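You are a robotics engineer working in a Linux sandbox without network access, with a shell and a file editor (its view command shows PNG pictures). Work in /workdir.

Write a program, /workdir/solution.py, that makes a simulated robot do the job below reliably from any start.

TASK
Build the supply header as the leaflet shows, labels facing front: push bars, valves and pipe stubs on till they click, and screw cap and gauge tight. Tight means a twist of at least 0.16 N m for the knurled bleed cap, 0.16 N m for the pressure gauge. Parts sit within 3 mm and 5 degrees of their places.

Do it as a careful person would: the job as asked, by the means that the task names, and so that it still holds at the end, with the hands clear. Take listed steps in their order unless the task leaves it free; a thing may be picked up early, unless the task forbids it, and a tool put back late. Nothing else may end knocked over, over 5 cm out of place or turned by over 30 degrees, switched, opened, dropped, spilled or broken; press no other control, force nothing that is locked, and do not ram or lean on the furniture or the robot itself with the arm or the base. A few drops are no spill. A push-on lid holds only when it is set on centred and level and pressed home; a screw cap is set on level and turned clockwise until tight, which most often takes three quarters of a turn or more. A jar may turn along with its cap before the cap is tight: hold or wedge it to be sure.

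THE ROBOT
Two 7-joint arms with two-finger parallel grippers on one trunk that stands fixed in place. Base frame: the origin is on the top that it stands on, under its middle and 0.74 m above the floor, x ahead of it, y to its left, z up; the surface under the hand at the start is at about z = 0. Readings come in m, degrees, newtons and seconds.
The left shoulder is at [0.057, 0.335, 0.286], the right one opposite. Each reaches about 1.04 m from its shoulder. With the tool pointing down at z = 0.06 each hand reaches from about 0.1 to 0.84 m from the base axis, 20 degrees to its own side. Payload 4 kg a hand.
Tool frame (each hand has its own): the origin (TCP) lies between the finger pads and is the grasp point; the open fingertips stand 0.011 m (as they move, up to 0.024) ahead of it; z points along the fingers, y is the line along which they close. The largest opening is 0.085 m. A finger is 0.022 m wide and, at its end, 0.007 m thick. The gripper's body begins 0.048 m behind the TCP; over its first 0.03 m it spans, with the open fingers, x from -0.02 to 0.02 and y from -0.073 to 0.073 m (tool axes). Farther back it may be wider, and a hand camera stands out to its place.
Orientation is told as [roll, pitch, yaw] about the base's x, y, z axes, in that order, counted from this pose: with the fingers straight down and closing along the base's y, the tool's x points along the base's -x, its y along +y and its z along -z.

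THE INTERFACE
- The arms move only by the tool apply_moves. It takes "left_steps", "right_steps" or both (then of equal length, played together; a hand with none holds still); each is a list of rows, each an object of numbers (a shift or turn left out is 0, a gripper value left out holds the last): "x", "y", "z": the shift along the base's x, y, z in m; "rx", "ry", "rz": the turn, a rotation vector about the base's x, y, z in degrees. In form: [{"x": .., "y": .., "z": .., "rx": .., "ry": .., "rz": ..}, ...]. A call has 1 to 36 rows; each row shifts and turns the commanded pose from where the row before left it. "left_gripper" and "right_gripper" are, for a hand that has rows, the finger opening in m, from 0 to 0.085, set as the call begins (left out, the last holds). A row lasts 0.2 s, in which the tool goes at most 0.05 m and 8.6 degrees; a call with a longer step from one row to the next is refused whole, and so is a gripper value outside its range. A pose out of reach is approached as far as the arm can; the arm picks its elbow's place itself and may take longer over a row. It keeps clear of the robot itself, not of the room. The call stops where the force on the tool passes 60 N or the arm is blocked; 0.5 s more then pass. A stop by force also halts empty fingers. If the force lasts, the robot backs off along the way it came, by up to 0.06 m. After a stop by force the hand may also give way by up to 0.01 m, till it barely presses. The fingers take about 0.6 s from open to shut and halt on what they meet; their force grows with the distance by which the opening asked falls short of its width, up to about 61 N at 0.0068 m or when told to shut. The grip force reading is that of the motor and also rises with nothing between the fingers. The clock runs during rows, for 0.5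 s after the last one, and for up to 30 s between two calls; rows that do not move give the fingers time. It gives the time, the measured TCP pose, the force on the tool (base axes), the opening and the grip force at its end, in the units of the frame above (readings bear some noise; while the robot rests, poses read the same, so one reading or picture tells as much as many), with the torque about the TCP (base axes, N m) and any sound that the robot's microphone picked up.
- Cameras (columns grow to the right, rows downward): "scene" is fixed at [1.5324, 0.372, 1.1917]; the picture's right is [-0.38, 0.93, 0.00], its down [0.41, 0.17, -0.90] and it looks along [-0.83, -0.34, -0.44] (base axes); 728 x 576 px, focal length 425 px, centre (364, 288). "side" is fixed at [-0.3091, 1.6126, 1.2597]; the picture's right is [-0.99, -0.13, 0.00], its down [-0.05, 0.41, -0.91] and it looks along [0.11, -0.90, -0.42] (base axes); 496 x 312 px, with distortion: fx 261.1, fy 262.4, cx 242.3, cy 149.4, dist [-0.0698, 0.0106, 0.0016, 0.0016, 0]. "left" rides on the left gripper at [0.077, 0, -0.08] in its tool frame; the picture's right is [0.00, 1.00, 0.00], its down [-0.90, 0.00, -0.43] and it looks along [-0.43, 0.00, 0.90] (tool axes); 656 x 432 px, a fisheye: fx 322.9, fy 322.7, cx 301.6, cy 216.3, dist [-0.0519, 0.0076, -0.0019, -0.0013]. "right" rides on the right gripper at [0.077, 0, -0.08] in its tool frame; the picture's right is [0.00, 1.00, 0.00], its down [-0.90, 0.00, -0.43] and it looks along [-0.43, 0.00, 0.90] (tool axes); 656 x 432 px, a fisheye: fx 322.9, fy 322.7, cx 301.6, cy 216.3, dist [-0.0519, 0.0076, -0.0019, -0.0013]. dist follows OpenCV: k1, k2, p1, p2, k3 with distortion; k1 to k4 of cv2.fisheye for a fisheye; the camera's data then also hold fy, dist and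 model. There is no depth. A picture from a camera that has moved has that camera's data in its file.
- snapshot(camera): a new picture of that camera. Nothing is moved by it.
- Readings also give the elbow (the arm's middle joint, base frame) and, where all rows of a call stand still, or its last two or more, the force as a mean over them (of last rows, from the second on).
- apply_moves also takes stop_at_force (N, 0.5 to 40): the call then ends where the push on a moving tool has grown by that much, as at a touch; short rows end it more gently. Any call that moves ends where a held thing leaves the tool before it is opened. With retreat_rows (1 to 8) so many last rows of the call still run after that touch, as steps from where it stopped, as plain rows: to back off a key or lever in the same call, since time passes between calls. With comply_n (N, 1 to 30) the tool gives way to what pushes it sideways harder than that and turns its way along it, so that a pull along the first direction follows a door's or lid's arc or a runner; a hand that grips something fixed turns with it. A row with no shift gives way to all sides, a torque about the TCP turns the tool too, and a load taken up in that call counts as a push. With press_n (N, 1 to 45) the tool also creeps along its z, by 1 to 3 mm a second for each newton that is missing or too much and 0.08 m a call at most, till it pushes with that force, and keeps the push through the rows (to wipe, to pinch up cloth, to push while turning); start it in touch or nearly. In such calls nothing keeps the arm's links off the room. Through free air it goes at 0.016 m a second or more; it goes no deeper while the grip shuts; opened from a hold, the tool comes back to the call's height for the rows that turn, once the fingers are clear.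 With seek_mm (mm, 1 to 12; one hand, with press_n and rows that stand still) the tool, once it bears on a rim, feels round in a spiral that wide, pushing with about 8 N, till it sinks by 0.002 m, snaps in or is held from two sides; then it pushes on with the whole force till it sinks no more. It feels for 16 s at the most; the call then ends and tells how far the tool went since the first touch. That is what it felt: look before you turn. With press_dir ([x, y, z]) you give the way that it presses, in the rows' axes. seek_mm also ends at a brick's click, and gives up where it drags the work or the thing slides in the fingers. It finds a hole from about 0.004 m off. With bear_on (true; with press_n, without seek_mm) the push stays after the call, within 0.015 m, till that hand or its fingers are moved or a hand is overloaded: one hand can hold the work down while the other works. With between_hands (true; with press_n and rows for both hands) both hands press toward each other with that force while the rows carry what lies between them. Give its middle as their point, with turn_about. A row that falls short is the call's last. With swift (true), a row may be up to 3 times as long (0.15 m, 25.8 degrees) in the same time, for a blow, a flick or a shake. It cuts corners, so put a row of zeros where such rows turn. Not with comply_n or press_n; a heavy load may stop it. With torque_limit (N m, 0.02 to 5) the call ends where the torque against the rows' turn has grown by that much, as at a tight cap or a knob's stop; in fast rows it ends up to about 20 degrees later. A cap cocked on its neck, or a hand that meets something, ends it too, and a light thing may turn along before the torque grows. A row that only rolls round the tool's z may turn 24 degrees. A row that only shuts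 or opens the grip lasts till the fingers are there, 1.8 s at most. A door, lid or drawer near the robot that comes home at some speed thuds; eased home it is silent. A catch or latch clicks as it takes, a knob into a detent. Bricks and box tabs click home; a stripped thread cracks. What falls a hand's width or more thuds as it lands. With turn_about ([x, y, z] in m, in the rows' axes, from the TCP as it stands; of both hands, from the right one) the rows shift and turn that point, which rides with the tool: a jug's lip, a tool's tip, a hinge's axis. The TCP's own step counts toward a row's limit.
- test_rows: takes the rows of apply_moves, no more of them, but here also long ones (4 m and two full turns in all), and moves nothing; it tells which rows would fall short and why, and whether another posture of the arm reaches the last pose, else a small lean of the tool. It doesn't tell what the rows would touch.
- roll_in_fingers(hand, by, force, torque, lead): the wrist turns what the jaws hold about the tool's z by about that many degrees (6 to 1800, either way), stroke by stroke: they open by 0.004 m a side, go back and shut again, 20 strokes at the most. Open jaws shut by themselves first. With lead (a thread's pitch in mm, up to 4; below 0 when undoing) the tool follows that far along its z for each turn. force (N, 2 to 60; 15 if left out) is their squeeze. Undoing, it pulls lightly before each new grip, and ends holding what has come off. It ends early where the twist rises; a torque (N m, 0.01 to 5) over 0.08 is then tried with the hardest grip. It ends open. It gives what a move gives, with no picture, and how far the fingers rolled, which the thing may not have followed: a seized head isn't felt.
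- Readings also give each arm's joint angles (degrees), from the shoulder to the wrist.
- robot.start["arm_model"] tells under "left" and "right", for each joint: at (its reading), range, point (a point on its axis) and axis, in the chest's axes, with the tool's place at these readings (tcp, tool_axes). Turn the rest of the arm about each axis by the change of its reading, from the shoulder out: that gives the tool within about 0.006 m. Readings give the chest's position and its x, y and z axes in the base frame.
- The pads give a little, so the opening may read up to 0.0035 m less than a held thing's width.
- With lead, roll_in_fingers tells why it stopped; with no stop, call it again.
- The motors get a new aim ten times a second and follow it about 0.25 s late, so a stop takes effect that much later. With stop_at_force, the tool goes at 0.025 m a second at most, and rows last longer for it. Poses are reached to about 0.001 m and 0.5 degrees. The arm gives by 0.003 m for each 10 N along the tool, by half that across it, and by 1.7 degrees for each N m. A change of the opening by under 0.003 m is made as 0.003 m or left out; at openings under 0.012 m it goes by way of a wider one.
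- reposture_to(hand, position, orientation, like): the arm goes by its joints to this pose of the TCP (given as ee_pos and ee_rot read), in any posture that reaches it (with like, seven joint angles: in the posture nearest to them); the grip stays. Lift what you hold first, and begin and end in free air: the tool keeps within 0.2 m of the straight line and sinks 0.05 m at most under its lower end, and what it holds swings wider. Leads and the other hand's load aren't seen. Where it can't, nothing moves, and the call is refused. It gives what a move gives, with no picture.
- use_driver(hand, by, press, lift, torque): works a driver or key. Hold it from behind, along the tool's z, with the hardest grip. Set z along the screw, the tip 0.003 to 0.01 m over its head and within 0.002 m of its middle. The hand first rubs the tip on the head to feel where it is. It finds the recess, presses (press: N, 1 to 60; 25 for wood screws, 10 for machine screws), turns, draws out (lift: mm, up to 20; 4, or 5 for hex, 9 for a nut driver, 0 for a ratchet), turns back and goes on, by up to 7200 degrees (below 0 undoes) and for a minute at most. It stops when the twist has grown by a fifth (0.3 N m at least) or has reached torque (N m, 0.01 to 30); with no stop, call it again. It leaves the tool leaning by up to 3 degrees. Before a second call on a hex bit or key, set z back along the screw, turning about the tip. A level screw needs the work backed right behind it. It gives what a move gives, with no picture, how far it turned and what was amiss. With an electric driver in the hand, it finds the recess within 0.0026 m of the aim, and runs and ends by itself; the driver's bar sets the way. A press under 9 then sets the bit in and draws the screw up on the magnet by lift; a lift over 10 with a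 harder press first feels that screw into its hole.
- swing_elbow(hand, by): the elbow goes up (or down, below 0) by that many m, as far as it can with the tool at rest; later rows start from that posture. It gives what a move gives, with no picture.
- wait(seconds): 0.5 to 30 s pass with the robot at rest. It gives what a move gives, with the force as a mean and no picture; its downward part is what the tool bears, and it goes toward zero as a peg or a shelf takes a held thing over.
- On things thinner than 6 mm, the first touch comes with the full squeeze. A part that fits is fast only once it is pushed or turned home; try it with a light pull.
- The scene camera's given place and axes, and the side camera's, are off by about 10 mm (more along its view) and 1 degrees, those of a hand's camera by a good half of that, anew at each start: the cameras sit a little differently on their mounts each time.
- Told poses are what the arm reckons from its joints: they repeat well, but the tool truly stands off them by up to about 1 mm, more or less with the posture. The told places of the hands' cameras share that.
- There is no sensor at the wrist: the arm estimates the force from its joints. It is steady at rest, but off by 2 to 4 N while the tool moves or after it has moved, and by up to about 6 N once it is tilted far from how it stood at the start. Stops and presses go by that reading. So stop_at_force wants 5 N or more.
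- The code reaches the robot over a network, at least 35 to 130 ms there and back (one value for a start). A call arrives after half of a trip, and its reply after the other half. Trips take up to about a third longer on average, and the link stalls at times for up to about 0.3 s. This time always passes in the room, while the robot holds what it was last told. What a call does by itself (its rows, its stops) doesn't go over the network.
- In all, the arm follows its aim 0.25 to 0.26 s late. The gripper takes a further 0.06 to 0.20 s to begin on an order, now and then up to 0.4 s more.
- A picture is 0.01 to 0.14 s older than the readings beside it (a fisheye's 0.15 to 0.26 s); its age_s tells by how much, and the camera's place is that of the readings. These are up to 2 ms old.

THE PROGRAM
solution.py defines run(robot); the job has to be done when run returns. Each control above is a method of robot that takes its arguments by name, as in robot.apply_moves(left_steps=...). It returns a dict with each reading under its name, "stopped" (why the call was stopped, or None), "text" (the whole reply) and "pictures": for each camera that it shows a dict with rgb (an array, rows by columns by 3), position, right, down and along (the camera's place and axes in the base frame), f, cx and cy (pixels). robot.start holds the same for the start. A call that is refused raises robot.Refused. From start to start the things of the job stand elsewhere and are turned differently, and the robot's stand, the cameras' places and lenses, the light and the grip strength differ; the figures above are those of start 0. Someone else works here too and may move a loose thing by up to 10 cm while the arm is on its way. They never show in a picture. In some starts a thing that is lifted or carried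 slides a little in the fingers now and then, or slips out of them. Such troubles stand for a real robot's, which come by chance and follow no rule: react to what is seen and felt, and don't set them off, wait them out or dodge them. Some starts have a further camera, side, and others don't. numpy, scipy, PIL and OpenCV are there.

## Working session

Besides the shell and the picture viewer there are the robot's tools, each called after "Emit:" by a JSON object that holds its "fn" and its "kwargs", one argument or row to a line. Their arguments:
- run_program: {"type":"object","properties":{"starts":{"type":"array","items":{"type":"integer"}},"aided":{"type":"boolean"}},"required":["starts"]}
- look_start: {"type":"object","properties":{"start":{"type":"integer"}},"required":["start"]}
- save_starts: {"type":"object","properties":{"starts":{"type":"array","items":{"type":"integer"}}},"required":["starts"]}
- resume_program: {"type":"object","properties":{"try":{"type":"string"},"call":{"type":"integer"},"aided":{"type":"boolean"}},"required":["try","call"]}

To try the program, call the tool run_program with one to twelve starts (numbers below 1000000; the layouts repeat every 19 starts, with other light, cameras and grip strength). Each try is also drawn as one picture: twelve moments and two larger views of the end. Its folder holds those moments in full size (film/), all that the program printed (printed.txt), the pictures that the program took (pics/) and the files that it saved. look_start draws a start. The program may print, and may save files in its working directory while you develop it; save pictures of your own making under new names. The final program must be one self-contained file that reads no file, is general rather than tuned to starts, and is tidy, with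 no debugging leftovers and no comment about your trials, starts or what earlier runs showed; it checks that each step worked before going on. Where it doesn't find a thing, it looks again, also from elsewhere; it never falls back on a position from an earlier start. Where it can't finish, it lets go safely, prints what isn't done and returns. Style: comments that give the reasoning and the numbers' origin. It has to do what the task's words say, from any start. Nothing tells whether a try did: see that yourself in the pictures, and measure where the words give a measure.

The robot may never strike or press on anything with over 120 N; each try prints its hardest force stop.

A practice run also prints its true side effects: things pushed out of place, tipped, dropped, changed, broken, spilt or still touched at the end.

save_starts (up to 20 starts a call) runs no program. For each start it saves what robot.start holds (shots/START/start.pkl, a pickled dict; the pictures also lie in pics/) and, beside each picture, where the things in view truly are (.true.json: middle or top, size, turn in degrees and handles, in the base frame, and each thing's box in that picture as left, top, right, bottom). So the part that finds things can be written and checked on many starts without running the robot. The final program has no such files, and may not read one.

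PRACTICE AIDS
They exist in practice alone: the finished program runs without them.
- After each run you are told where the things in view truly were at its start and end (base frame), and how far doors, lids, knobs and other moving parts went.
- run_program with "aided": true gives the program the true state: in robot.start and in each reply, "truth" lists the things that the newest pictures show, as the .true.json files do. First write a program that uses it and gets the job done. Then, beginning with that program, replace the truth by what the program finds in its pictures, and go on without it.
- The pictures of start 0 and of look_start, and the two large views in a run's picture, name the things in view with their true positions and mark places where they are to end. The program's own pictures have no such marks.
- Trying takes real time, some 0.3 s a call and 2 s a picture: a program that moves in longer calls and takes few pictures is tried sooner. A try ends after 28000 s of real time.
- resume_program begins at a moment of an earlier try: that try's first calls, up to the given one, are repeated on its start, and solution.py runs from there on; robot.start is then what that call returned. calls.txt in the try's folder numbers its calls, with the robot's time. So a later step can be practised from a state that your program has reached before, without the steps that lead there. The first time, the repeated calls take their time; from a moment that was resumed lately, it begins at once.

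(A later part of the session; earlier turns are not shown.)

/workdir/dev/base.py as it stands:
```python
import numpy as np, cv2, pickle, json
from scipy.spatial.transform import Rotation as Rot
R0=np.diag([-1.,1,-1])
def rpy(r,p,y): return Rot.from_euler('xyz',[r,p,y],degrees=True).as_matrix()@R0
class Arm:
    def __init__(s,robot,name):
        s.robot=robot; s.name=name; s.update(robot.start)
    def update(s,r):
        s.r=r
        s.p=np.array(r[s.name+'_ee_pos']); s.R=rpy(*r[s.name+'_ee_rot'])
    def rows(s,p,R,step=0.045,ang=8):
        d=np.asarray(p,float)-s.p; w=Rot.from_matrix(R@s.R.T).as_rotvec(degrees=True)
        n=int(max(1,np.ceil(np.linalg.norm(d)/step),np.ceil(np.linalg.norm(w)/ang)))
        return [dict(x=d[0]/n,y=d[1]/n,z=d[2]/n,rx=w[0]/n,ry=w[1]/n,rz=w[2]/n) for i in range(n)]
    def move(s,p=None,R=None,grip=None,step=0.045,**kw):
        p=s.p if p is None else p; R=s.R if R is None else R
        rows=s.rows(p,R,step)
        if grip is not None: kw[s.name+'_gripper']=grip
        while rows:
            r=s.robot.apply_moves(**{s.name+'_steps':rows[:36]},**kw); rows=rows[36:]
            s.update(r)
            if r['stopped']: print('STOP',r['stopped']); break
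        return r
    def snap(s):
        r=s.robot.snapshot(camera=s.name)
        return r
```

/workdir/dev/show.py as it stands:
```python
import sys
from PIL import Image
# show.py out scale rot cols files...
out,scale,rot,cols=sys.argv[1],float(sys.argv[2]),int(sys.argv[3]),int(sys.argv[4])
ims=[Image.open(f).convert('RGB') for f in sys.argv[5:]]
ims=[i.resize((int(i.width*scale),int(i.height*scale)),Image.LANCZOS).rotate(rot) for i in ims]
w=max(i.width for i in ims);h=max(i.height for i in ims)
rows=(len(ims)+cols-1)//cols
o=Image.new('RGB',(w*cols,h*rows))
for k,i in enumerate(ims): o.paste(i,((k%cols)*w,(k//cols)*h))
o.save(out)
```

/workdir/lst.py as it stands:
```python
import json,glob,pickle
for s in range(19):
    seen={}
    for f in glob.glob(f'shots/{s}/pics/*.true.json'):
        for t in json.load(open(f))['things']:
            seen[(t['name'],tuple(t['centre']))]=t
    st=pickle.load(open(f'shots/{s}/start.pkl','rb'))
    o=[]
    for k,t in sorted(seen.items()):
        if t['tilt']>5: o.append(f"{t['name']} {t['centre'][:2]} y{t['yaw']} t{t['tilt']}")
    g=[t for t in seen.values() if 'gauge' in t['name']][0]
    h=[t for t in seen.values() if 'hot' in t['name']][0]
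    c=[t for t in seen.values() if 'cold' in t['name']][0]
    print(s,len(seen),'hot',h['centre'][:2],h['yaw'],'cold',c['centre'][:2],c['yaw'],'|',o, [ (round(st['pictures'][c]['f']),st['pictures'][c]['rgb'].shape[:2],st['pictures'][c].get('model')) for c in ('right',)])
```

View /tmp/a.png

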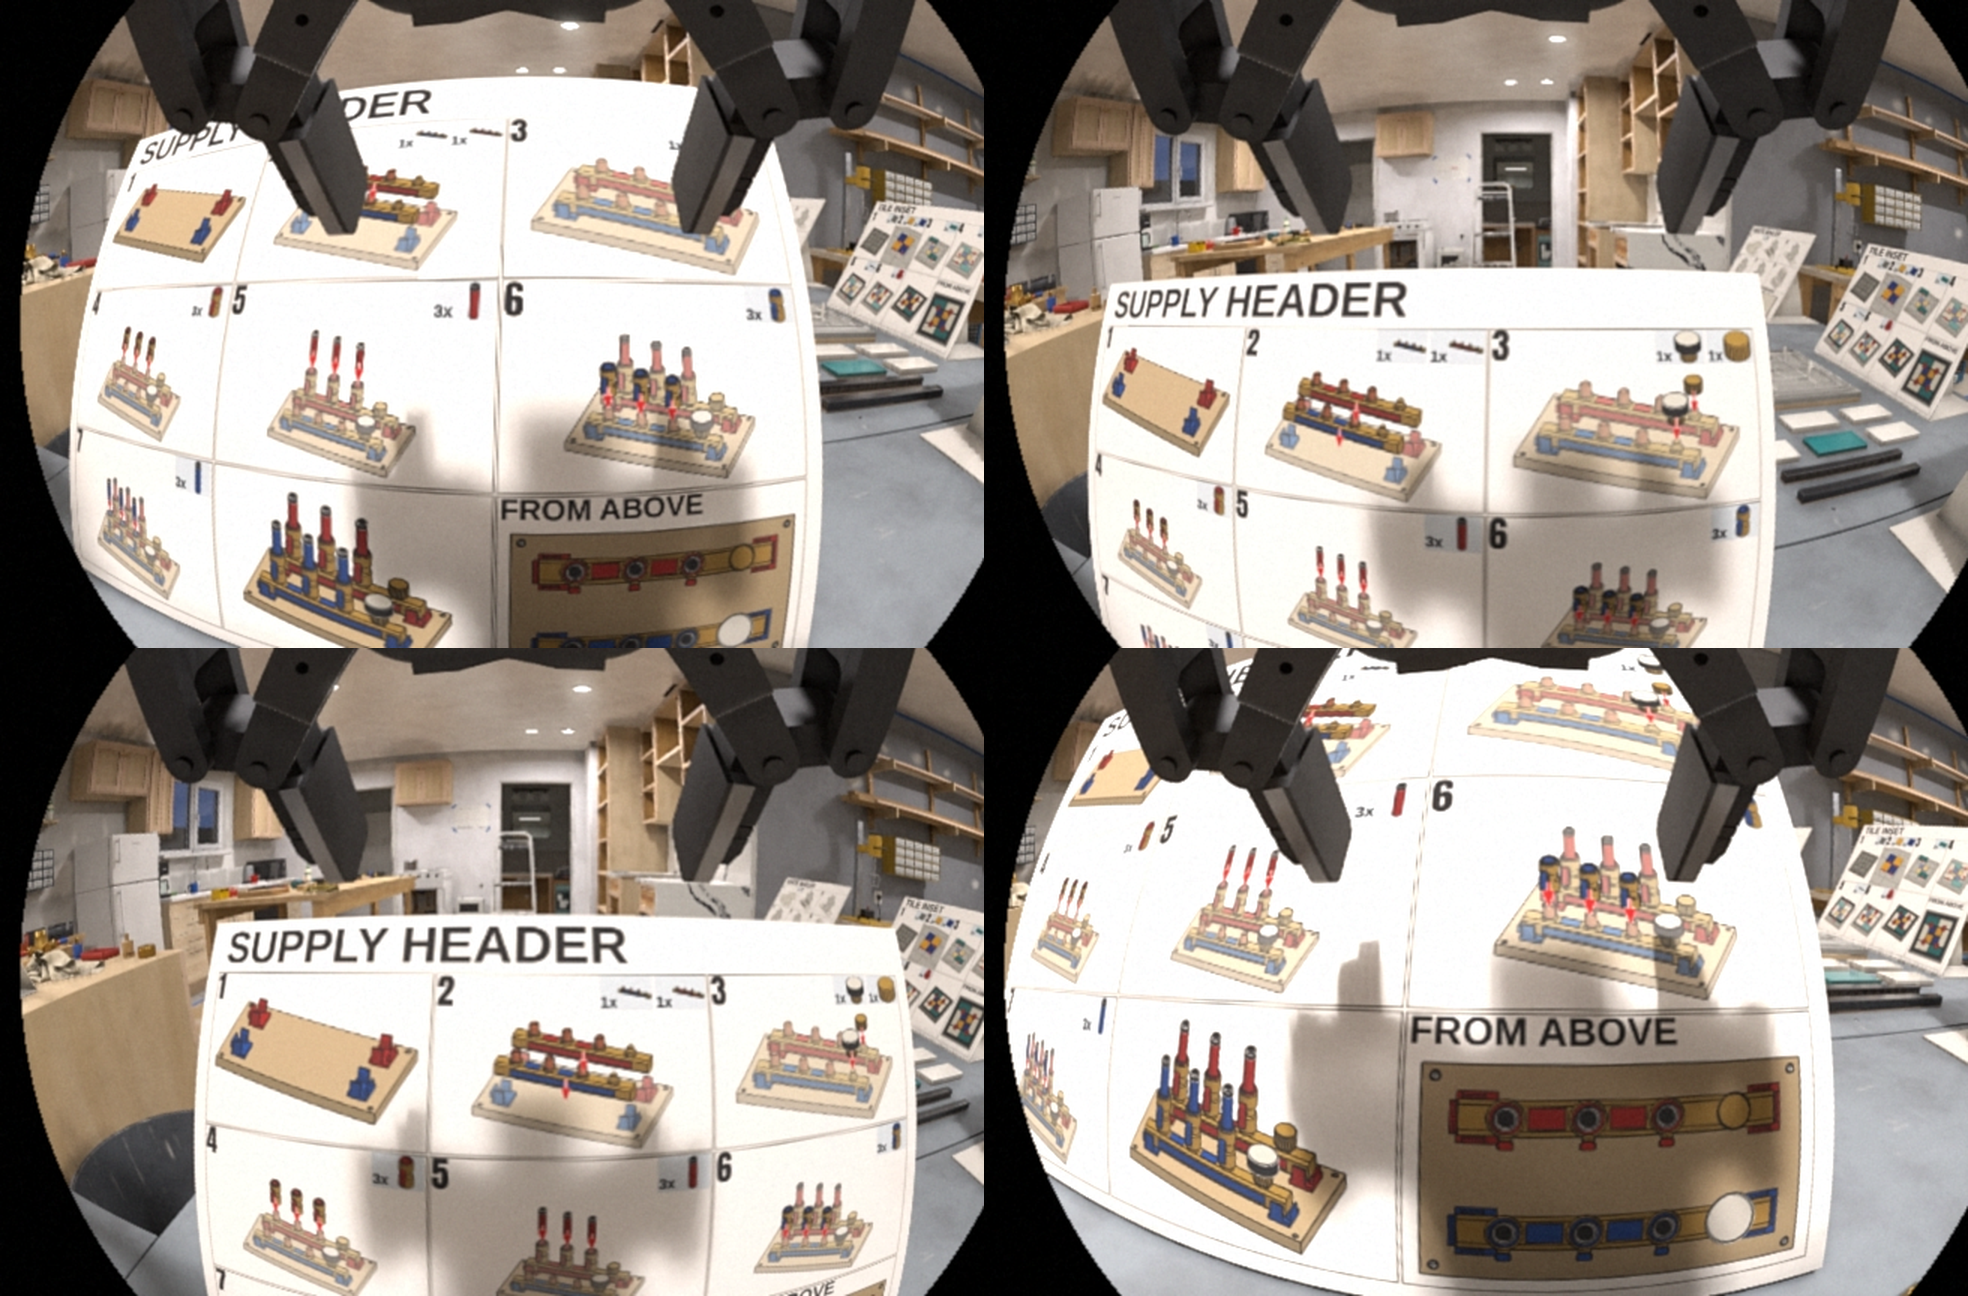

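View /tmp/b.png

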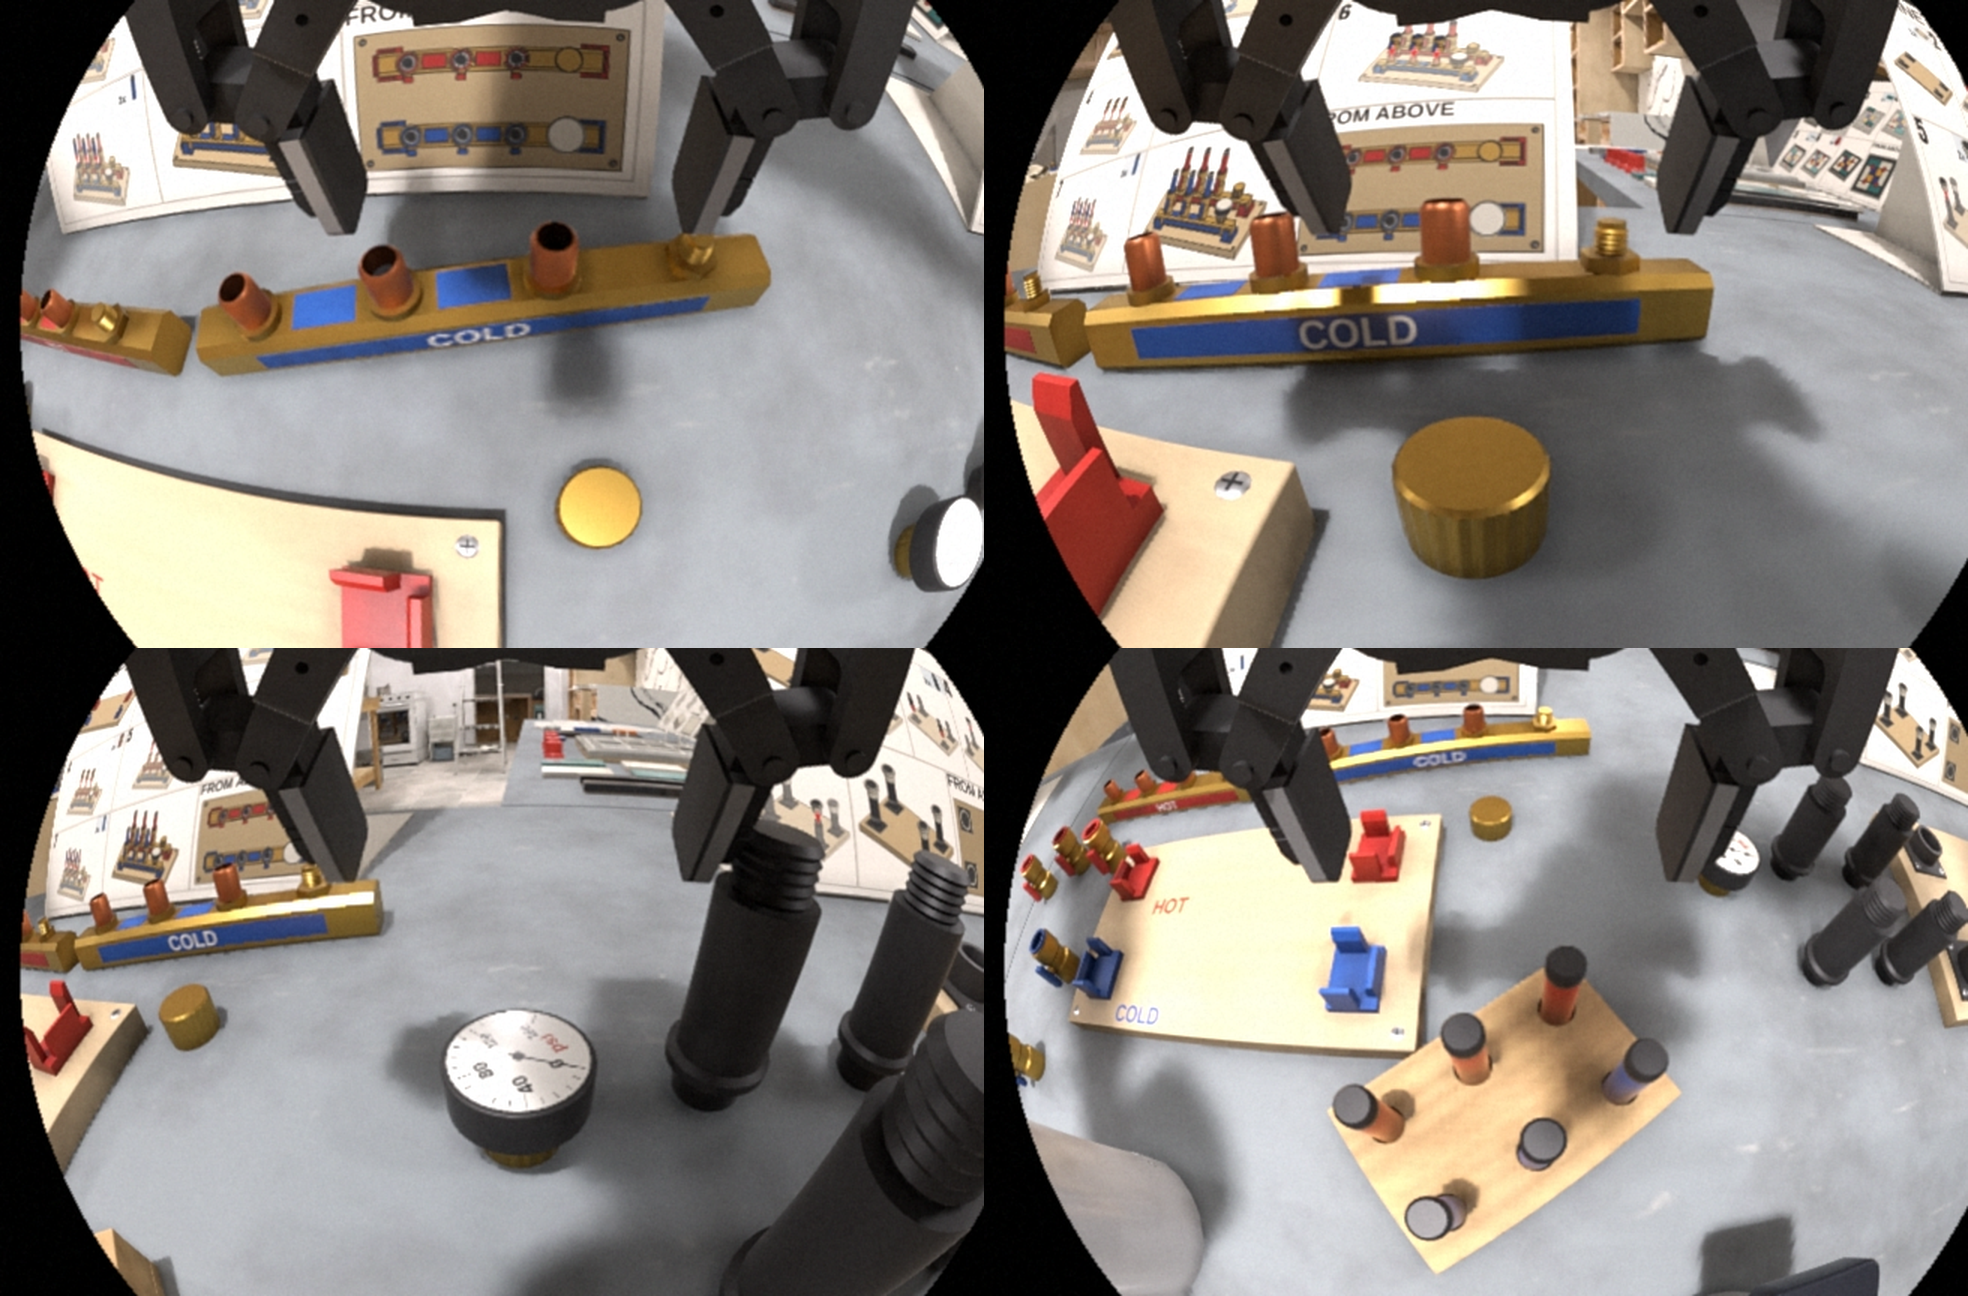

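View /tmp/c.png

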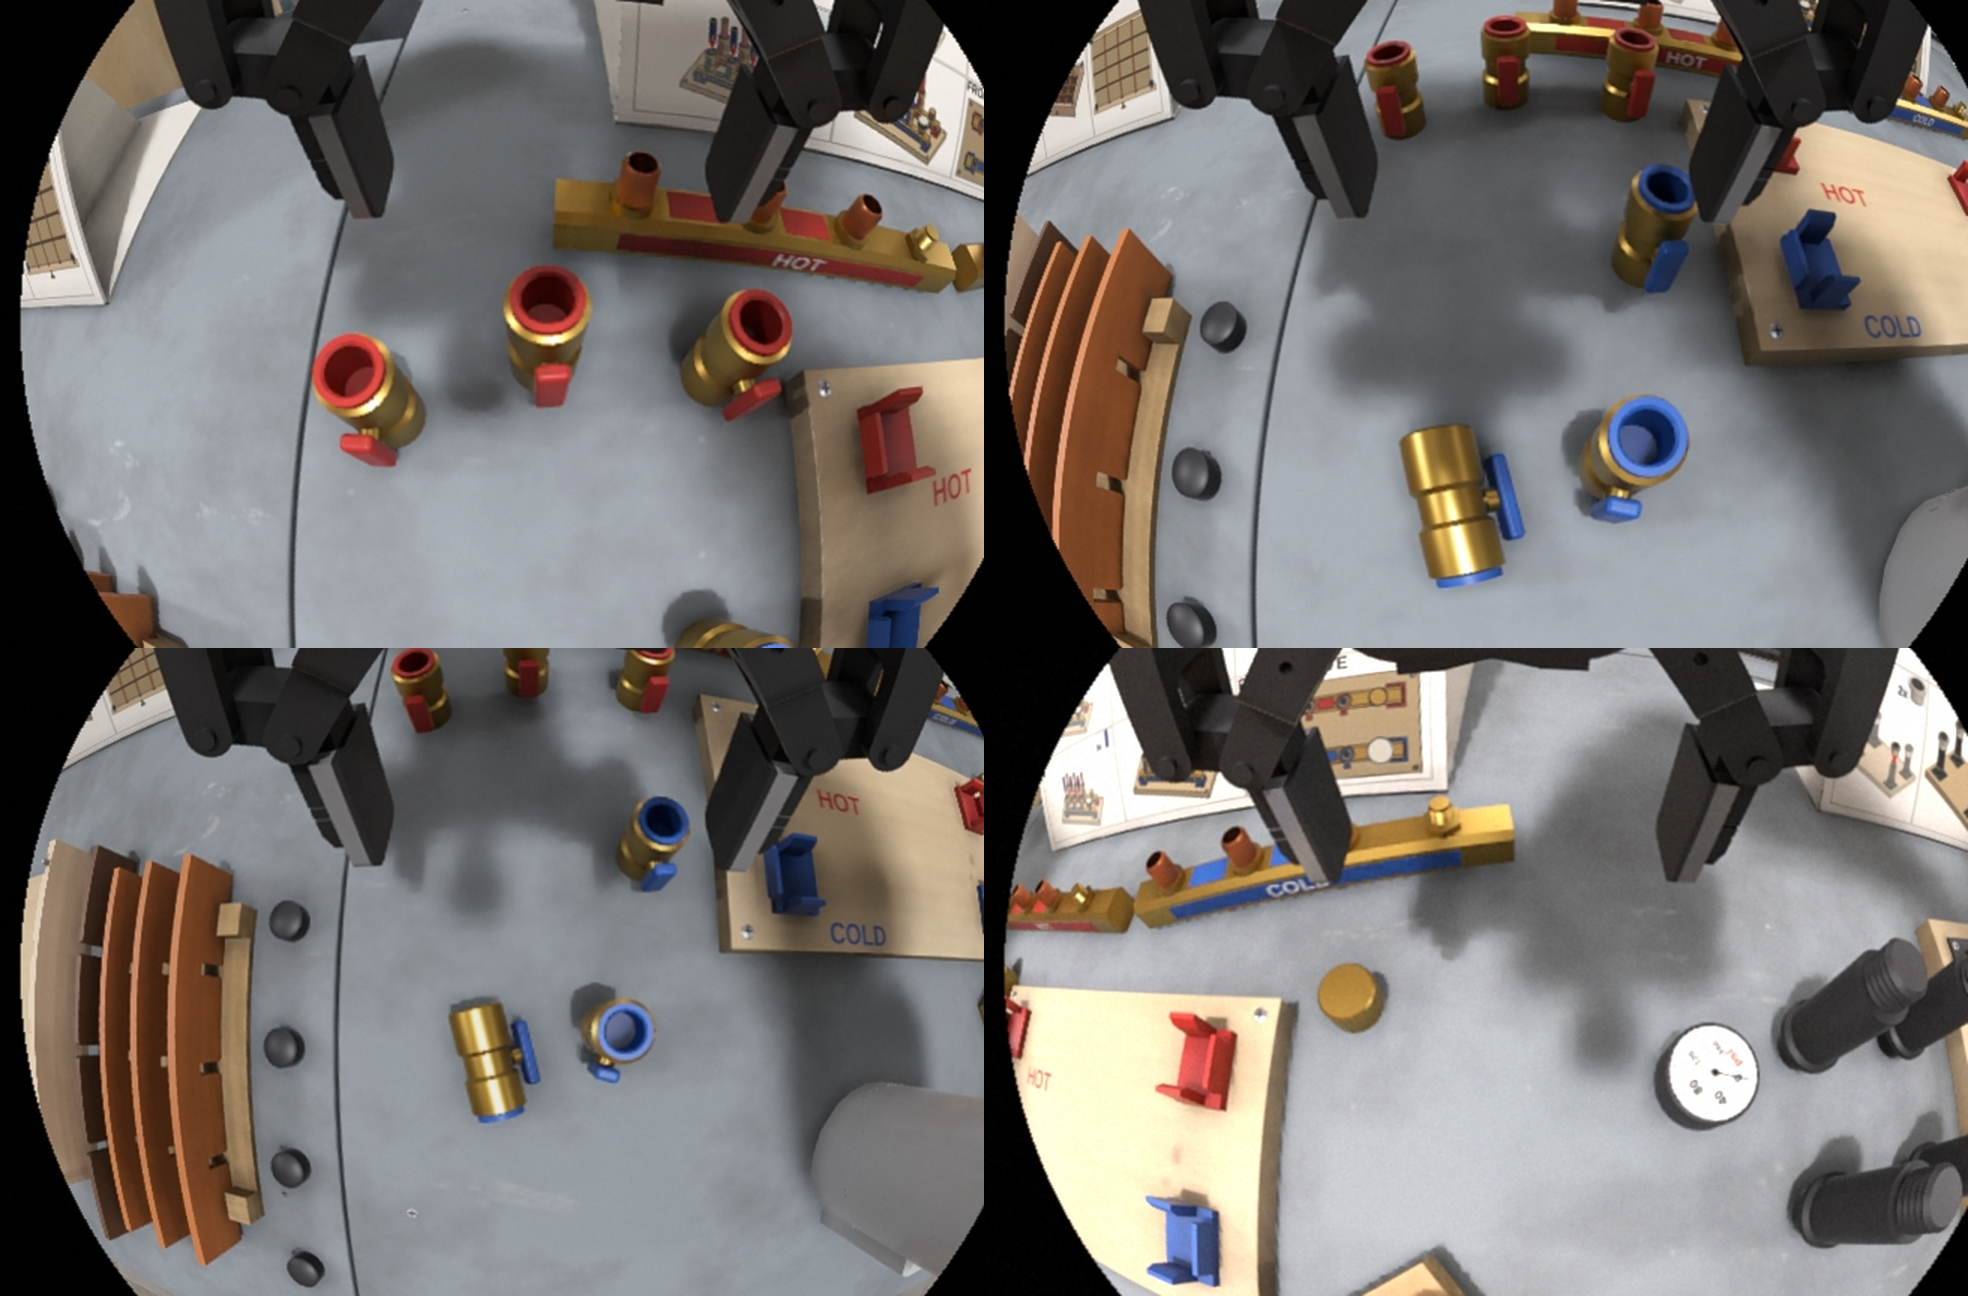

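Emit:
{"fn": "save_starts", "kwargs": {
  "starts": [19,20,21,22,25,26,38,40]
}}

```text
shots/19: start.pkl, pics/000_scene.true.json, pics/000_right.true.json, pics/000_left.true.json, pics/000_side.true.json
shots/20: start.pkl, pics/000_scene.true.json, pics/000_right.true.json, pics/000_left.true.json, pics/000_side.true.json
shots/21: start.pkl, pics/000_scene.true.json, pics/000_right.true.json, pics/000_left.true.json, pics/000_side.true.json
shots/22: start.pkl, pics/000_scene.true.json, pics/000_right.true.json, pics/000_left.true.json, pics/000_side.true.json
shots/25: start.pkl, pics/000_scene.true.json, pics/000_right.true.json, pics/000_left.true.json, pics/000_side.true.json
shots/26: start.pkl, pics/000_scene.true.json, pics/000_right.true.json, pics/000_left.true.json, pics/000_side.true.json
shots/38: start.pkl, pics/000_scene.true.json, pics/000_right.true.json, pics/000_left.true.json, pics/000_side.true.json
shots/40: start.pkl, pics/000_scene.true.json, pics/000_right.true.json, pics/000_left.true.json, pics/000_side.true.json
```

```bash
cd /workdir; sed -i 's/for s in range(19):/for s in (0,19,38,1,20,2,21,40,3,22,6,25,7,26):/' lst.py; python3 lst.py; mv lst.py dev/
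cat dev/base.py > solution.py; cat >> solution.py <<'E'
def run(robot):
    L=Arm(robot,'left'); R=Arm(robot,'right')
    log=[]
    def look(A,p,rot):
        A.move(p,rpy(*rot)); r=robot.wait(seconds=0.5); A.update(r); r=A.snap()
        log.append((A.name,{k:v for k,v in r.items()}))
        if np.linalg.norm(A.p-p)>0.003: print('short',A.name,p,rot,A.p)
    out=open('tests.txt','w')
    r=robot.test_rows(left_steps=[dict(x=-0.2,y=-0.3,z=-0.1),dict(z=-0.13)]); print({k:v for k,v in r.items() if k!='pictures'},file=out)
    r=robot.test_rows(left_steps=[dict(rz=170),dict(rz=170)]); print(r['text'],file=out)
    r=robot.test_rows(right_steps=[dict(rz=90),dict(rz=-180)]); print(r['text'],file=out)
    r=robot.test_rows(right_steps=[dict(y=0.5,z=-0.2)]); print(r['text'],file=out)
    r=robot.test_rows(right_steps=[dict(y=0.1,z=-0.2)]); print(r['text'],file=out)
    out.close()
    R.move([0.40,-0.2,0.30],rpy(0,0,0))
    for p,rot in [([0.33,0.32,0.25],(0,0,0)),([0.33,0.32,0.22],(0,15,0)),([0.33,0.25,0.22],(0,0,-45)),([0.30,0.25,0.22],(0,0,-90)),
        ([0.33,0.38,0.22],(0,0,45)),([0.30,0.40,0.22],(0,0,90)),([0.33,0.32,0.2],(20,10,0)),([0.33,0.32,0.2],(-20,10,0)),
        ([0.30,0.42,0.12],(0,0,0)),([0.22,0.42,0.10],(0,15,0)),([0.33,0.43,0.10],(0,0,60)),([0.33,0.43,0.11],(0,0,-60)),
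        ([0.42,0.45,0.10],(0,0,0)),([0.42,0.38,0.10],(0,0,0)),([0.42,0.43,0.10],(0,0,80)),([0.42,0.43,0.10],(0,0,-80)),
        ([0.35,0.55,0.09],(0,0,0)),([0.33,0.61,0.08],(0,0,-60)),([0.33,0.61,0.08],(0,0,-110)),([0.13,0.57,0.09],(0,10,-60)),([0.13,0.57,0.09],(0,10,30)),
        ]:
        look(L,p,rot)
    L.move([0.3,0.6,0.25],rpy(0,0,0)); L.move([0.3,0.75,0.3],rpy(0,0,0))
    for p,rot in [([0.33,0.20,0.25],(0,0,0)),([0.33,0.25,0.22],(0,15,0)),([0.33,0.25,0.22],(0,0,45)),([0.30,0.25,0.22],(0,0,90)),([0.30,0.25,0.22],(0,0,140)),
        ([0.33,0.2,0.22],(0,0,60)),([0.33,0.2,0.2],(20,10,0)),([0.33,0.2,0.2],(-20,10,0)),
        ([0.30,0.21,0.09],(0,0,0)),([0.22,0.21,0.11],(0,0,0)),([0.30,0.21,0.09],(0,0,90)),([0.22,0.21,0.11],(0,0,90)),([0.30,0.21,0.09],(0,0,170)),
        ([0.35,0.12,0.10],(0,0,90)),([0.35,0.12,0.06],(0,0,20)),([0.42,0.12,0.08],(0,0,0)),([0.42,0.12,0.08],(0,0,90)),
        ([0.31,-0.03,0.18],(0,0,0)),([0.31,-0.01,0.09],(0,-15,0)),([0.31,-0.01,0.18],(0,0,0)),([0.17,0.11,0.14],(0,0,90)),([0.17,0.11,0.14],(0,0,170)),
        ]:
        look(R,p,rot)
    pickle.dump(log,open('log.pkl','wb'))
E
```

```text
0 16 hot [0.414, 0.428] -94.0 cold [0.425, 0.166] -81.0 | ['blue valve [0.13, 0.562] y-79.0 t91'] [(323, (432, 656), 'fisheye')]
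19 16 hot [0.414, 0.428] -94.0 cold [0.425, 0.166] -81.0 | ['blue valve [0.13, 0.562] y-79.0 t91'] [(323, (432, 656), 'fisheye')]
38 16 hot [0.414, 0.428] -94.0 cold [0.425, 0.166] -81.0 | ['blue valve [0.13, 0.562] y-79.0 t91'] [(323, (432, 656), 'fisheye')]
1 16 hot [0.394, 0.566] -91.0 cold [0.427, 0.226] -95.0 | [] [(323, (432, 656), 'fisheye')]
20 16 hot [0.394, 0.566] -91.0 cold [0.427, 0.226] -95.0 | [] [(323, (432, 656), 'fisheye')]
2 16 hot [0.419, 0.54] 89.0 cold [0.412, 0.26] -97.0 | ['hot header bar [0.419, 0.54] y89.0 t90'] [(323, (432, 656), 'fisheye')]
21 16 hot [0.419, 0.54] 89.0 cold [0.412, 0.26] -97.0 | ['hot header bar [0.419, 0.54] y89.0 t90'] [(323, (432, 656), 'fisheye')]
40 16 hot [0.419, 0.54] 89.0 cold [0.412, 0.26] -97.0 | ['hot header bar [0.419, 0.54] y89.0 t90'] [(323, (432, 656), 'fisheye')]
3 16 hot [0.437, 0.448] -100.0 cold [0.442, 0.152] -82.0 | ['blue valve [0.213, 0.532] y-167.0 t91'] [(323, (432, 656), 'fisheye')]
22 16 hot [0.437, 0.448] -100.0 cold [0.442, 0.152] -82.0 | ['blue valve [0.213, 0.532] y-167.0 t91'] [(323, (432, 656), 'fisheye')]
6 16 hot [0.416, 0.269] -76.0 cold [0.449, -0.065] -91.0 | ['hot header bar [0.416, 0.269] y-76.0 t90'] [(323, (432, 656), 'fisheye')]
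25 16 hot [0.416, 0.269] -76.0 cold [0.449, -0.065] -91.0 | ['hot header bar [0.416, 0.269] y-76.0 t90'] [(323, (432, 656), 'fisheye')]
7 16 hot [0.408, 0.437] -84.0 cold [0.44, 0.134] -101.0 | ['blue valve [0.127, 0.467] y19.0 t91', 'blue valve [0.13, 0.589] y-168.0 t91'] [(323, (432, 656), 'fisheye')]
26 16 hot [0.408, 0.437] -84.0 cold [0.44, 0.134] -101.0 | ['blue valve [0.127, 0.467] y19.0 t91', 'blue valve [0.13, 0.589] y-168.0 t91'] [(323, (432, 656), 'fisheye')]
```

Emit:
{"fn": "run_program", "kwargs": {
  "starts": [0]
}}

```text
start 0: the program ran to its end; ended at 153 s after 137 calls; force stops 0; side effects: none; picture: runs/005_start0/film.png
truly, at the start (base frame, m): hot header bar middle [0.414, 0.428, 0.025], turned -94.0 degrees; cold header bar middle [0.425, 0.166, 0.025], turned -81.0 degrees; knurled bleed cap middle [0.349, 0.123, 0.009], turned -80.0 degrees; pressure gauge middle [0.307, -0.03, 0.018], turned 30.0 degrees; red valve middle [0.345, 0.481, 0.027], turned -78.0 degrees; red valve middle [0.352, 0.55, 0.027], turned -85.0 degrees; red valve middle [0.328, 0.61, 0.027], turned -88.0 degrees; red pipe stub middle [0.146, 0.166, 0.041], turned -53.0 degrees; red pipe stub middle [0.176, 0.125, 0.041], turned -53.0 degrees; red pipe stub middle [0.206, 0.085, 0.041], turned -53.0 degrees; blue valve middle [0.141, 0.509, 0.027], turned -106.0 degrees; blue valve middle [0.232, 0.488, 0.027], turned -83.0 degrees; blue valve middle [0.13, 0.562, 0.012], turned -79.0 degrees; blue pipe stub middle [0.106, 0.136, 0.041], turned -53.0 degrees; blue pipe stub middle [0.136, 0.096, 0.041], turned -53.0 degrees; blue pipe stub middle [0.166, 0.055, 0.041], turned -53.0 degrees
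truly, at the end (base frame, m): hot header bar middle [0.414, 0.428, 0.025], turned -94.0 degrees; cold header bar middle [0.425, 0.166, 0.025], turned -81.0 degrees; knurled bleed cap middle [0.349, 0.123, 0.009], turned -80.0 degrees; pressure gauge middle [0.307, -0.03, 0.018], turned 30.0 degrees; red valve middle [0.345, 0.481, 0.027], turned -78.0 degrees; red valve middle [0.352, 0.55, 0.027], turned -85.0 degrees; red valve middle [0.328, 0.61, 0.027], turned -88.0 degrees; red pipe stub middle [0.146, 0.166, 0.041], turned -53.0 degrees; red pipe stub middle [0.176, 0.125, 0.041], turned -53.0 degrees; red pipe stub middle [0.206, 0.085, 0.041], turned -53.0 degrees; blue valve middle [0.141, 0.509, 0.027], turned -106.0 degrees; blue valve middle [0.232, 0.488, 0.027], turned -83.0 degrees; blue valve middle [0.13, 0.562, 0.012], turned -79.0 degrees; blue pipe stub middle [0.106, 0.136, 0.041], turned -53.0 degrees; blue pipe stub middle [0.136, 0.096, 0.041], turned -53.0 degrees; blue pipe stub middle [0.166, 0.055, 0.041], turned -53.0 degrees
short right [0.3, 0.21, 0.09] (0, 0, 170) [0.2433 0.2096 0.1036]
```

```bash
cd /workdir; cut -c1-700 runs/005_start0/tests.txt | grep -v "^left_\|^right_\|^chest\|^time"; ls runs/005_start0; python3 - <<'E'
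import pickle
log=pickle.load(open('runs/005_start0/log.pkl','rb'))
for i,(n,r) in enumerate(log):
    print(i,n,r[n+'_ee_pos'],r[n+'_ee_rot'],r[n+'_joint angles'])
print(log[0][1]['text'])
E
```

```text
{'stopped': None, 'text': "left hand would fall short: row 1, 2 (row 1: the arm would meet the robot's body; short by 0.007 m and 0.0 degrees; no clear posture reaches the last pose from here; it does with the tool turned by [0.0, 15.0, 0.0] degrees about the base axes)", 'left hand would fall short': "row 1, 2 (row 1: the arm would meet the robot's body; short by 0.007 m and 0.0 degrees; no clear posture reaches the last pose from here; it does with the tool turned by [0.0, 15.0, 0.0] degrees about the base axes)"}
left hand would fall short: row 1, 2 (row 1: joint 6, 7 at its end (1 is at the shoulder); short by 0.001 m and 77.0 degrees; another posture of the arm reaches the last pose)
right hand would fall short: row 1 (row 1: joint 6, 7 at its end (1 is at the shoulder); short by 0.001 m and 11.0 degrees; another posture of the arm reaches the last pose)
right hand would fall short: row 1 (row 1: joint 4 at its end (1 is at the shoulder); short by 0.37 m and 0.0 degrees; no clear posture reaches the last pose from here)
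every row is in reach
calls.txt
film
film.png
log.pkl
pics
printed.txt
solution.py
tests.txtTraceback (most recent call last):
  File "<stdin>", line 4, in <module>
KeyError: 'left_ee_pos'
```

```bash
cd /workdir; python3 - <<'E'
import pickle
log=pickle.load(open('runs/005_start0/log.pkl','rb'))
r=log[0][1]
print({k:v for k,v in r.items() if k!='pictures'}); print({k:v for k,v in r['pictures']['left'].items() if k!='rgb'})
E
f=($(ls runs/005_start0/pics/*left.png)); python3 dev/show.py /tmp/a.png 0.6 180 4 ${f[@]:1:20}
```

```text
{'stopped': None, 'text': 'taken', 'taken': ''}
{'position': array([0.2535, 0.3205, 0.3297]), 'right': array([ 0.0021,  1.    , -0.0022]), 'down': array([ 0.9033, -0.0011,  0.4292]), 'along': array([ 0.4292, -0.0029, -0.9033]), 'f': 322.9, 'cx': 301.6, 'cy': 216.3, 'fy': 322.7, 'dist': array([-0.0519,  0.0076, -0.0019, -0.0013]), 'model': 'fisheye', 'age_s': 0.179}
```

View /tmp/a.png

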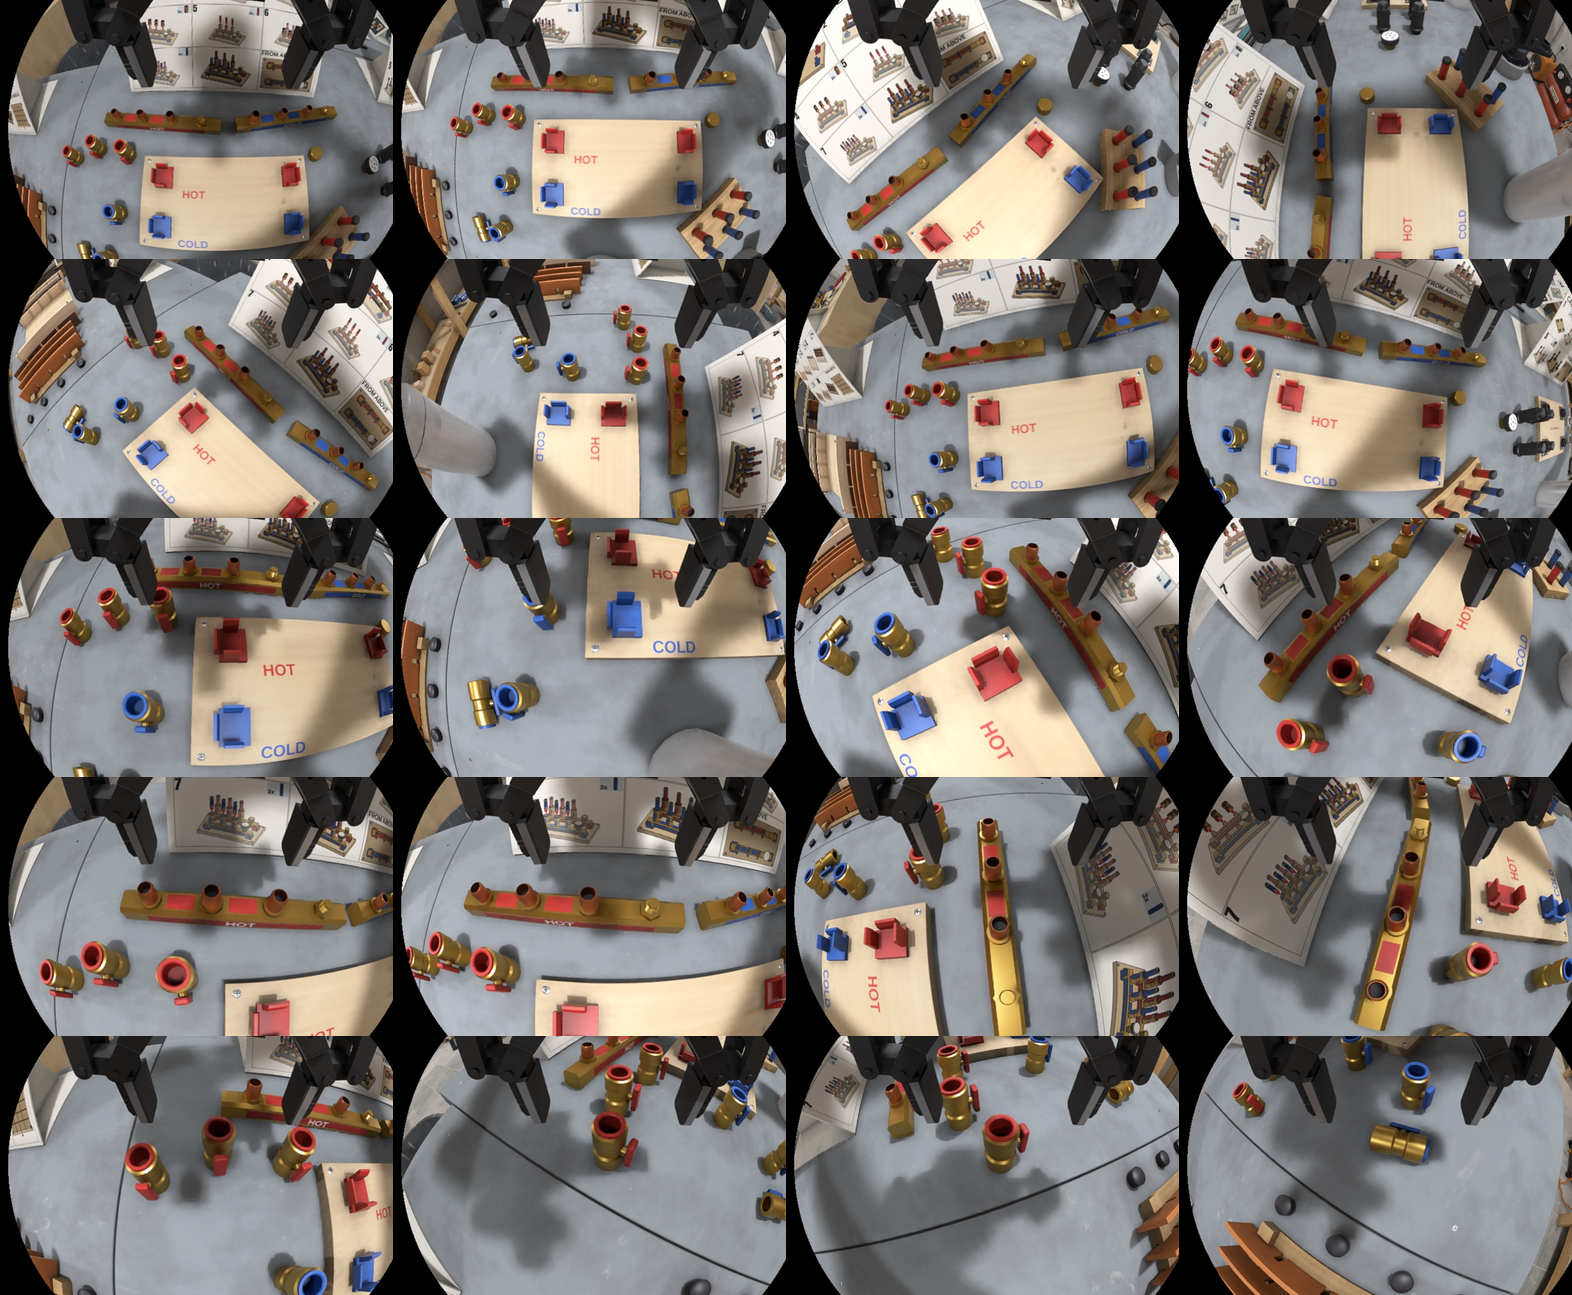

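```bash
cd /workdir; cat > dev/cam.py <<'E'
import numpy as np, cv2, pickle
from scipy.spatial.transform import Rotation as Rot
from scipy.optimize import least_squares
class View:
    def __init__(s,p,mount=None):
        s.rgb=p['rgb']; 
        R=np.array([p['right'],p['down'],p['along']],float).T
        u,_,vt=np.linalg.svd(R); s.R0=u@vt; s.p0=np.array(p['position'],float)
        s.f=np.array([p['f'],p['fy']]); s.c=np.array([p['cx'],p['cy']]); s.k=np.array(p['dist'])
        s.set(np.zeros(6) if mount is None else mount)
    def set(s,m):
        s.R=s.R0@Rot.from_rotvec(m[3:]).as_matrix(); s.p=s.p0+s.R0@m[:3]
    def px(s,P):
        q=(np.asarray(P,float)-s.p)@s.R
        r=np.hypot(q[...,0],q[...,1])+1e-12; t=np.arctan2(r,q[...,2]); t2=t*t
        d=t*(1+t2*(s.k[0]+t2*(s.k[1]+t2*(s.k[2]+t2*s.k[3]))))
        return q[...,:2]*(d/r)[...,None]*s.f+s.c
    def local(s,uv):
        a=(np.asarray(uv,float)-s.c)/s.f; d=np.hypot(a[...,0],a[...,1])+1e-12; t=d.copy()
        for i in range(8):
            t2=t*t
            t=t-(t*(1+t2*(s.k[0]+t2*(s.k[1]+t2*(s.k[2]+t2*s.k[3]))))-d)/(1+t2*(3*s.k[0]+t2*(5*s.k[1]+t2*(7*s.k[2]+9*t2*s.k[3]))))
        return np.concatenate([a*(np.sin(t)/d)[...,None],np.cos(t)[...,None]],-1)
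    def ray(s,uv): return s.local(uv)@s.R.T
    def onz(s,uv,z):
        d=s.ray(uv); return s.p+d*((z-s.p[2])/d[...,2])[...,None]
def ba(views,verbose=True,dc=False):
    sift=cv2.SIFT_create(3000,contrastThreshold=0.015,enable_precise_upscale=True)
    F=[]
    for v in views:
        k,d=sift.detectAndCompute(cv2.cvtColor(v.rgb,cv2.COLOR_RGB2GRAY),None)
        uv=np.array([x.pt for x in k]); ok=np.hypot(*(uv-v.c).T)<310
        F.append((uv[ok],d[ok]))
    bf=cv2.BFMatcher(); I=[];J=[];A=[];B=[]
    for i in range(len(views)):
        for j in range(i):
            for m,n in bf.knnMatch(F[i][1],F[j][1],k=2):
                if m.distance<0.7*n.distance:
                    a=F[i][0][m.queryIdx];b=F[j][0][m.trainIdx]
                    if np.hypot(*(a-b))>4: I.append(i);J.append(j);A.append(a);B.append(b)
    I=np.array(I);J=np.array(J);A=np.array(A);B=np.array(B)
    R0=np.array([v.R0 for v in views]);p0=np.array([v.p0 for v in views])
    def res(m,sel):
        d=m[6:8] if dc else 0
        a=views[0].local(A[sel]-d);b=views[0].local(B[sel]-d)
        R=R0@Rot.from_rotvec(m[3:6]).as_matrix();p=p0+R0@m[:3]
        a=np.einsum('nij,nj->ni',R[I[sel]],a);b=np.einsum('nij,nj->ni',R[J[sel]],b)
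        t=p[J[sel]]-p[I[sel]]; t/=np.linalg.norm(t,axis=1)[:,None]
        e=(np.cross(a,b)*t).sum(1)
        return 323*e/np.sqrt((np.cross(t,a)**2).sum(1)+(np.cross(t,b)**2).sum(1))
    m=np.zeros(8 if dc else 6); sel=np.abs(res(m,slice(None)))<25
    for sc in (4,1.5,0.5,0.4):
        o=least_squares(res,m,args=(sel,),loss='cauchy',f_scale=sc,x_scale=[.01]*6+[1]*(2*dc)); m=o.x
        sel=np.abs(res(m,slice(None)))<sc*6
    r=res(m,sel)
    if verbose: print(len(I),sel.sum(),'med',np.median(np.abs(r)).round(3),(m[:3]*1000).round(2),np.degrees(m[3:6]).round(3),m[6:])
    return m
E
cat > dev/t1.py <<'E'
from cam import *
log=pickle.load(open('../runs/005_start0/log.pkl','rb'))
M={}
for h in('left','right'):
    V=[View(r['pictures'][h]) for n,r in log if n==h]
    M[h]=ba(V); ba(V,dc=True); ba(V[:8]); ba(V[8:]); ba(V[:6:2]+V[6:8])
pickle.dump(M,open('m005.pkl','wb'))
E
cd dev; time python3 t1.py
```

```text
10364 5443 med 0.214 [ 5.33 -4.   -3.23] [-0.063  0.044 -0.32 ] []
10364 5441 med 0.213 [ 5.33 -4.13 -3.23] [ 0.014  0.075 -0.323] [ 0.16522071 -0.51887463]
4486 3172 med 0.163 [ 5.53 -3.73 -3.1 ] [-0.008  0.049 -0.407] []
2294 790 med 0.215 [ 5.62 -4.51 -2.68] [-0.065 -0.059 -0.349] []
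1646 1169 med 0.159 [ 5.02 -3.98 -2.77] [ 0.005  0.127 -0.399] []
12419 6955 med 0.209 [-3.92 -2.28 -7.16] [-0.731  0.231 -0.188] []
12419 6955 med 0.205 [-3.89 -2.29 -7.12] [-0.713  0.421 -0.206] [ 0.98382316 -0.10586568]
5045 3943 med 0.179 [-3.62 -1.92 -6.26] [-0.691  0.212 -0.197] []
3333 1328 med 0.242 [-4.05 -2.18 -6.73] [-0.676  0.231 -0.276] []
1722 1355 med 0.17 [-3.4  -1.84 -5.85] [-0.686  0.193 -0.206] []
real	1m30.938s
user	1m39.146s
sys	0m2.868s
```

```bash
cd /workdir/dev; cat >> cam.py <<'E'
def ortho(v,o,ex,ey,w,h,res):
    "picture of plane through o; columns along ex, rows along ey"
    a,b=np.meshgrid((np.arange(int(w/res))+.5)*res-w/2,(np.arange(int(h/res))+.5)*res-h/2)
    P=np.asarray(o)+a[...,None]*np.asarray(ex)+b[...,None]*np.asarray(ey)
    uv=v.px(P).astype(np.float32)
    return cv2.remap(v.rgb,uv[...,0],uv[...,1],cv2.INTER_CUBIC)
def grid(im,w,h,res,step=0.01):
    im=im.copy(); H,W=im.shape[:2]
    for k in range(-40,41):
        x=int((k*step+w/2)/res); y=int((k*step+h/2)/res)
        if 0<=x<W:
            im[::6,x]=(0,255,0); cv2.putText(im,str(int(round(k*step*1000))),(x+1,10),0,.33,(255,255,255),1)
        if 0<=y<H:
            im[y,::6]=(0,255,0); cv2.putText(im,str(int(round(k*step*1000))),(0,y-1),0,.33,(255,255,255),1)
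    return im
def save(name,im): cv2.imwrite(name,im[...,::-1])
def load005():
    log=pickle.load(open('/workdir/runs/005_start0/log.pkl','rb')); M=pickle.load(open('/workdir/dev/m005.pkl','rb'))
    return [View(r['pictures'][n],M[n]) for n,r in log]
E
cat > t2.py <<'E'
from cam import *
V=load005()
def g(i,z):
    im=ortho(V[i],[.24,.35,z],[0,-1,0],[-1,0,0],.05,.03,.0003).astype(np.float32); im=im[...,0]/im[...,1]; return (im-im.mean())/im.std()
for a,b in[(2,4),(1,5),(8,10),(8,11)]:
    zs=np.arange(0.005,0.03,0.0002); c=[(g(a,z)*g(b,z)).mean() for z in zs]; print(a,b,zs[np.argmax(c)],max(c))
im=ortho(V[1],[.25,.30,.016],[0,-1,0],[-1,0,0],.34,.2,.00025)
save('/tmp/a.png',grid(im,.34,.2,.00025,.02))
E
python3 t2.py
```

```text
2 4 0.005 nan
1 5 0.005 0.7462113
8 10 0.005 nan
8 11 0.02979999999999996 0.7905658/workdir/dev/t2.py:4: RuntimeWarning: invalid value encountered in divide
  im=ortho(V[i],[.24,.35,z],[0,-1,0],[-1,0,0],.05,.03,.0003).astype(np.float32); im=im[...,0]/im[...,1]; return (im-im.mean())/im.std()
```

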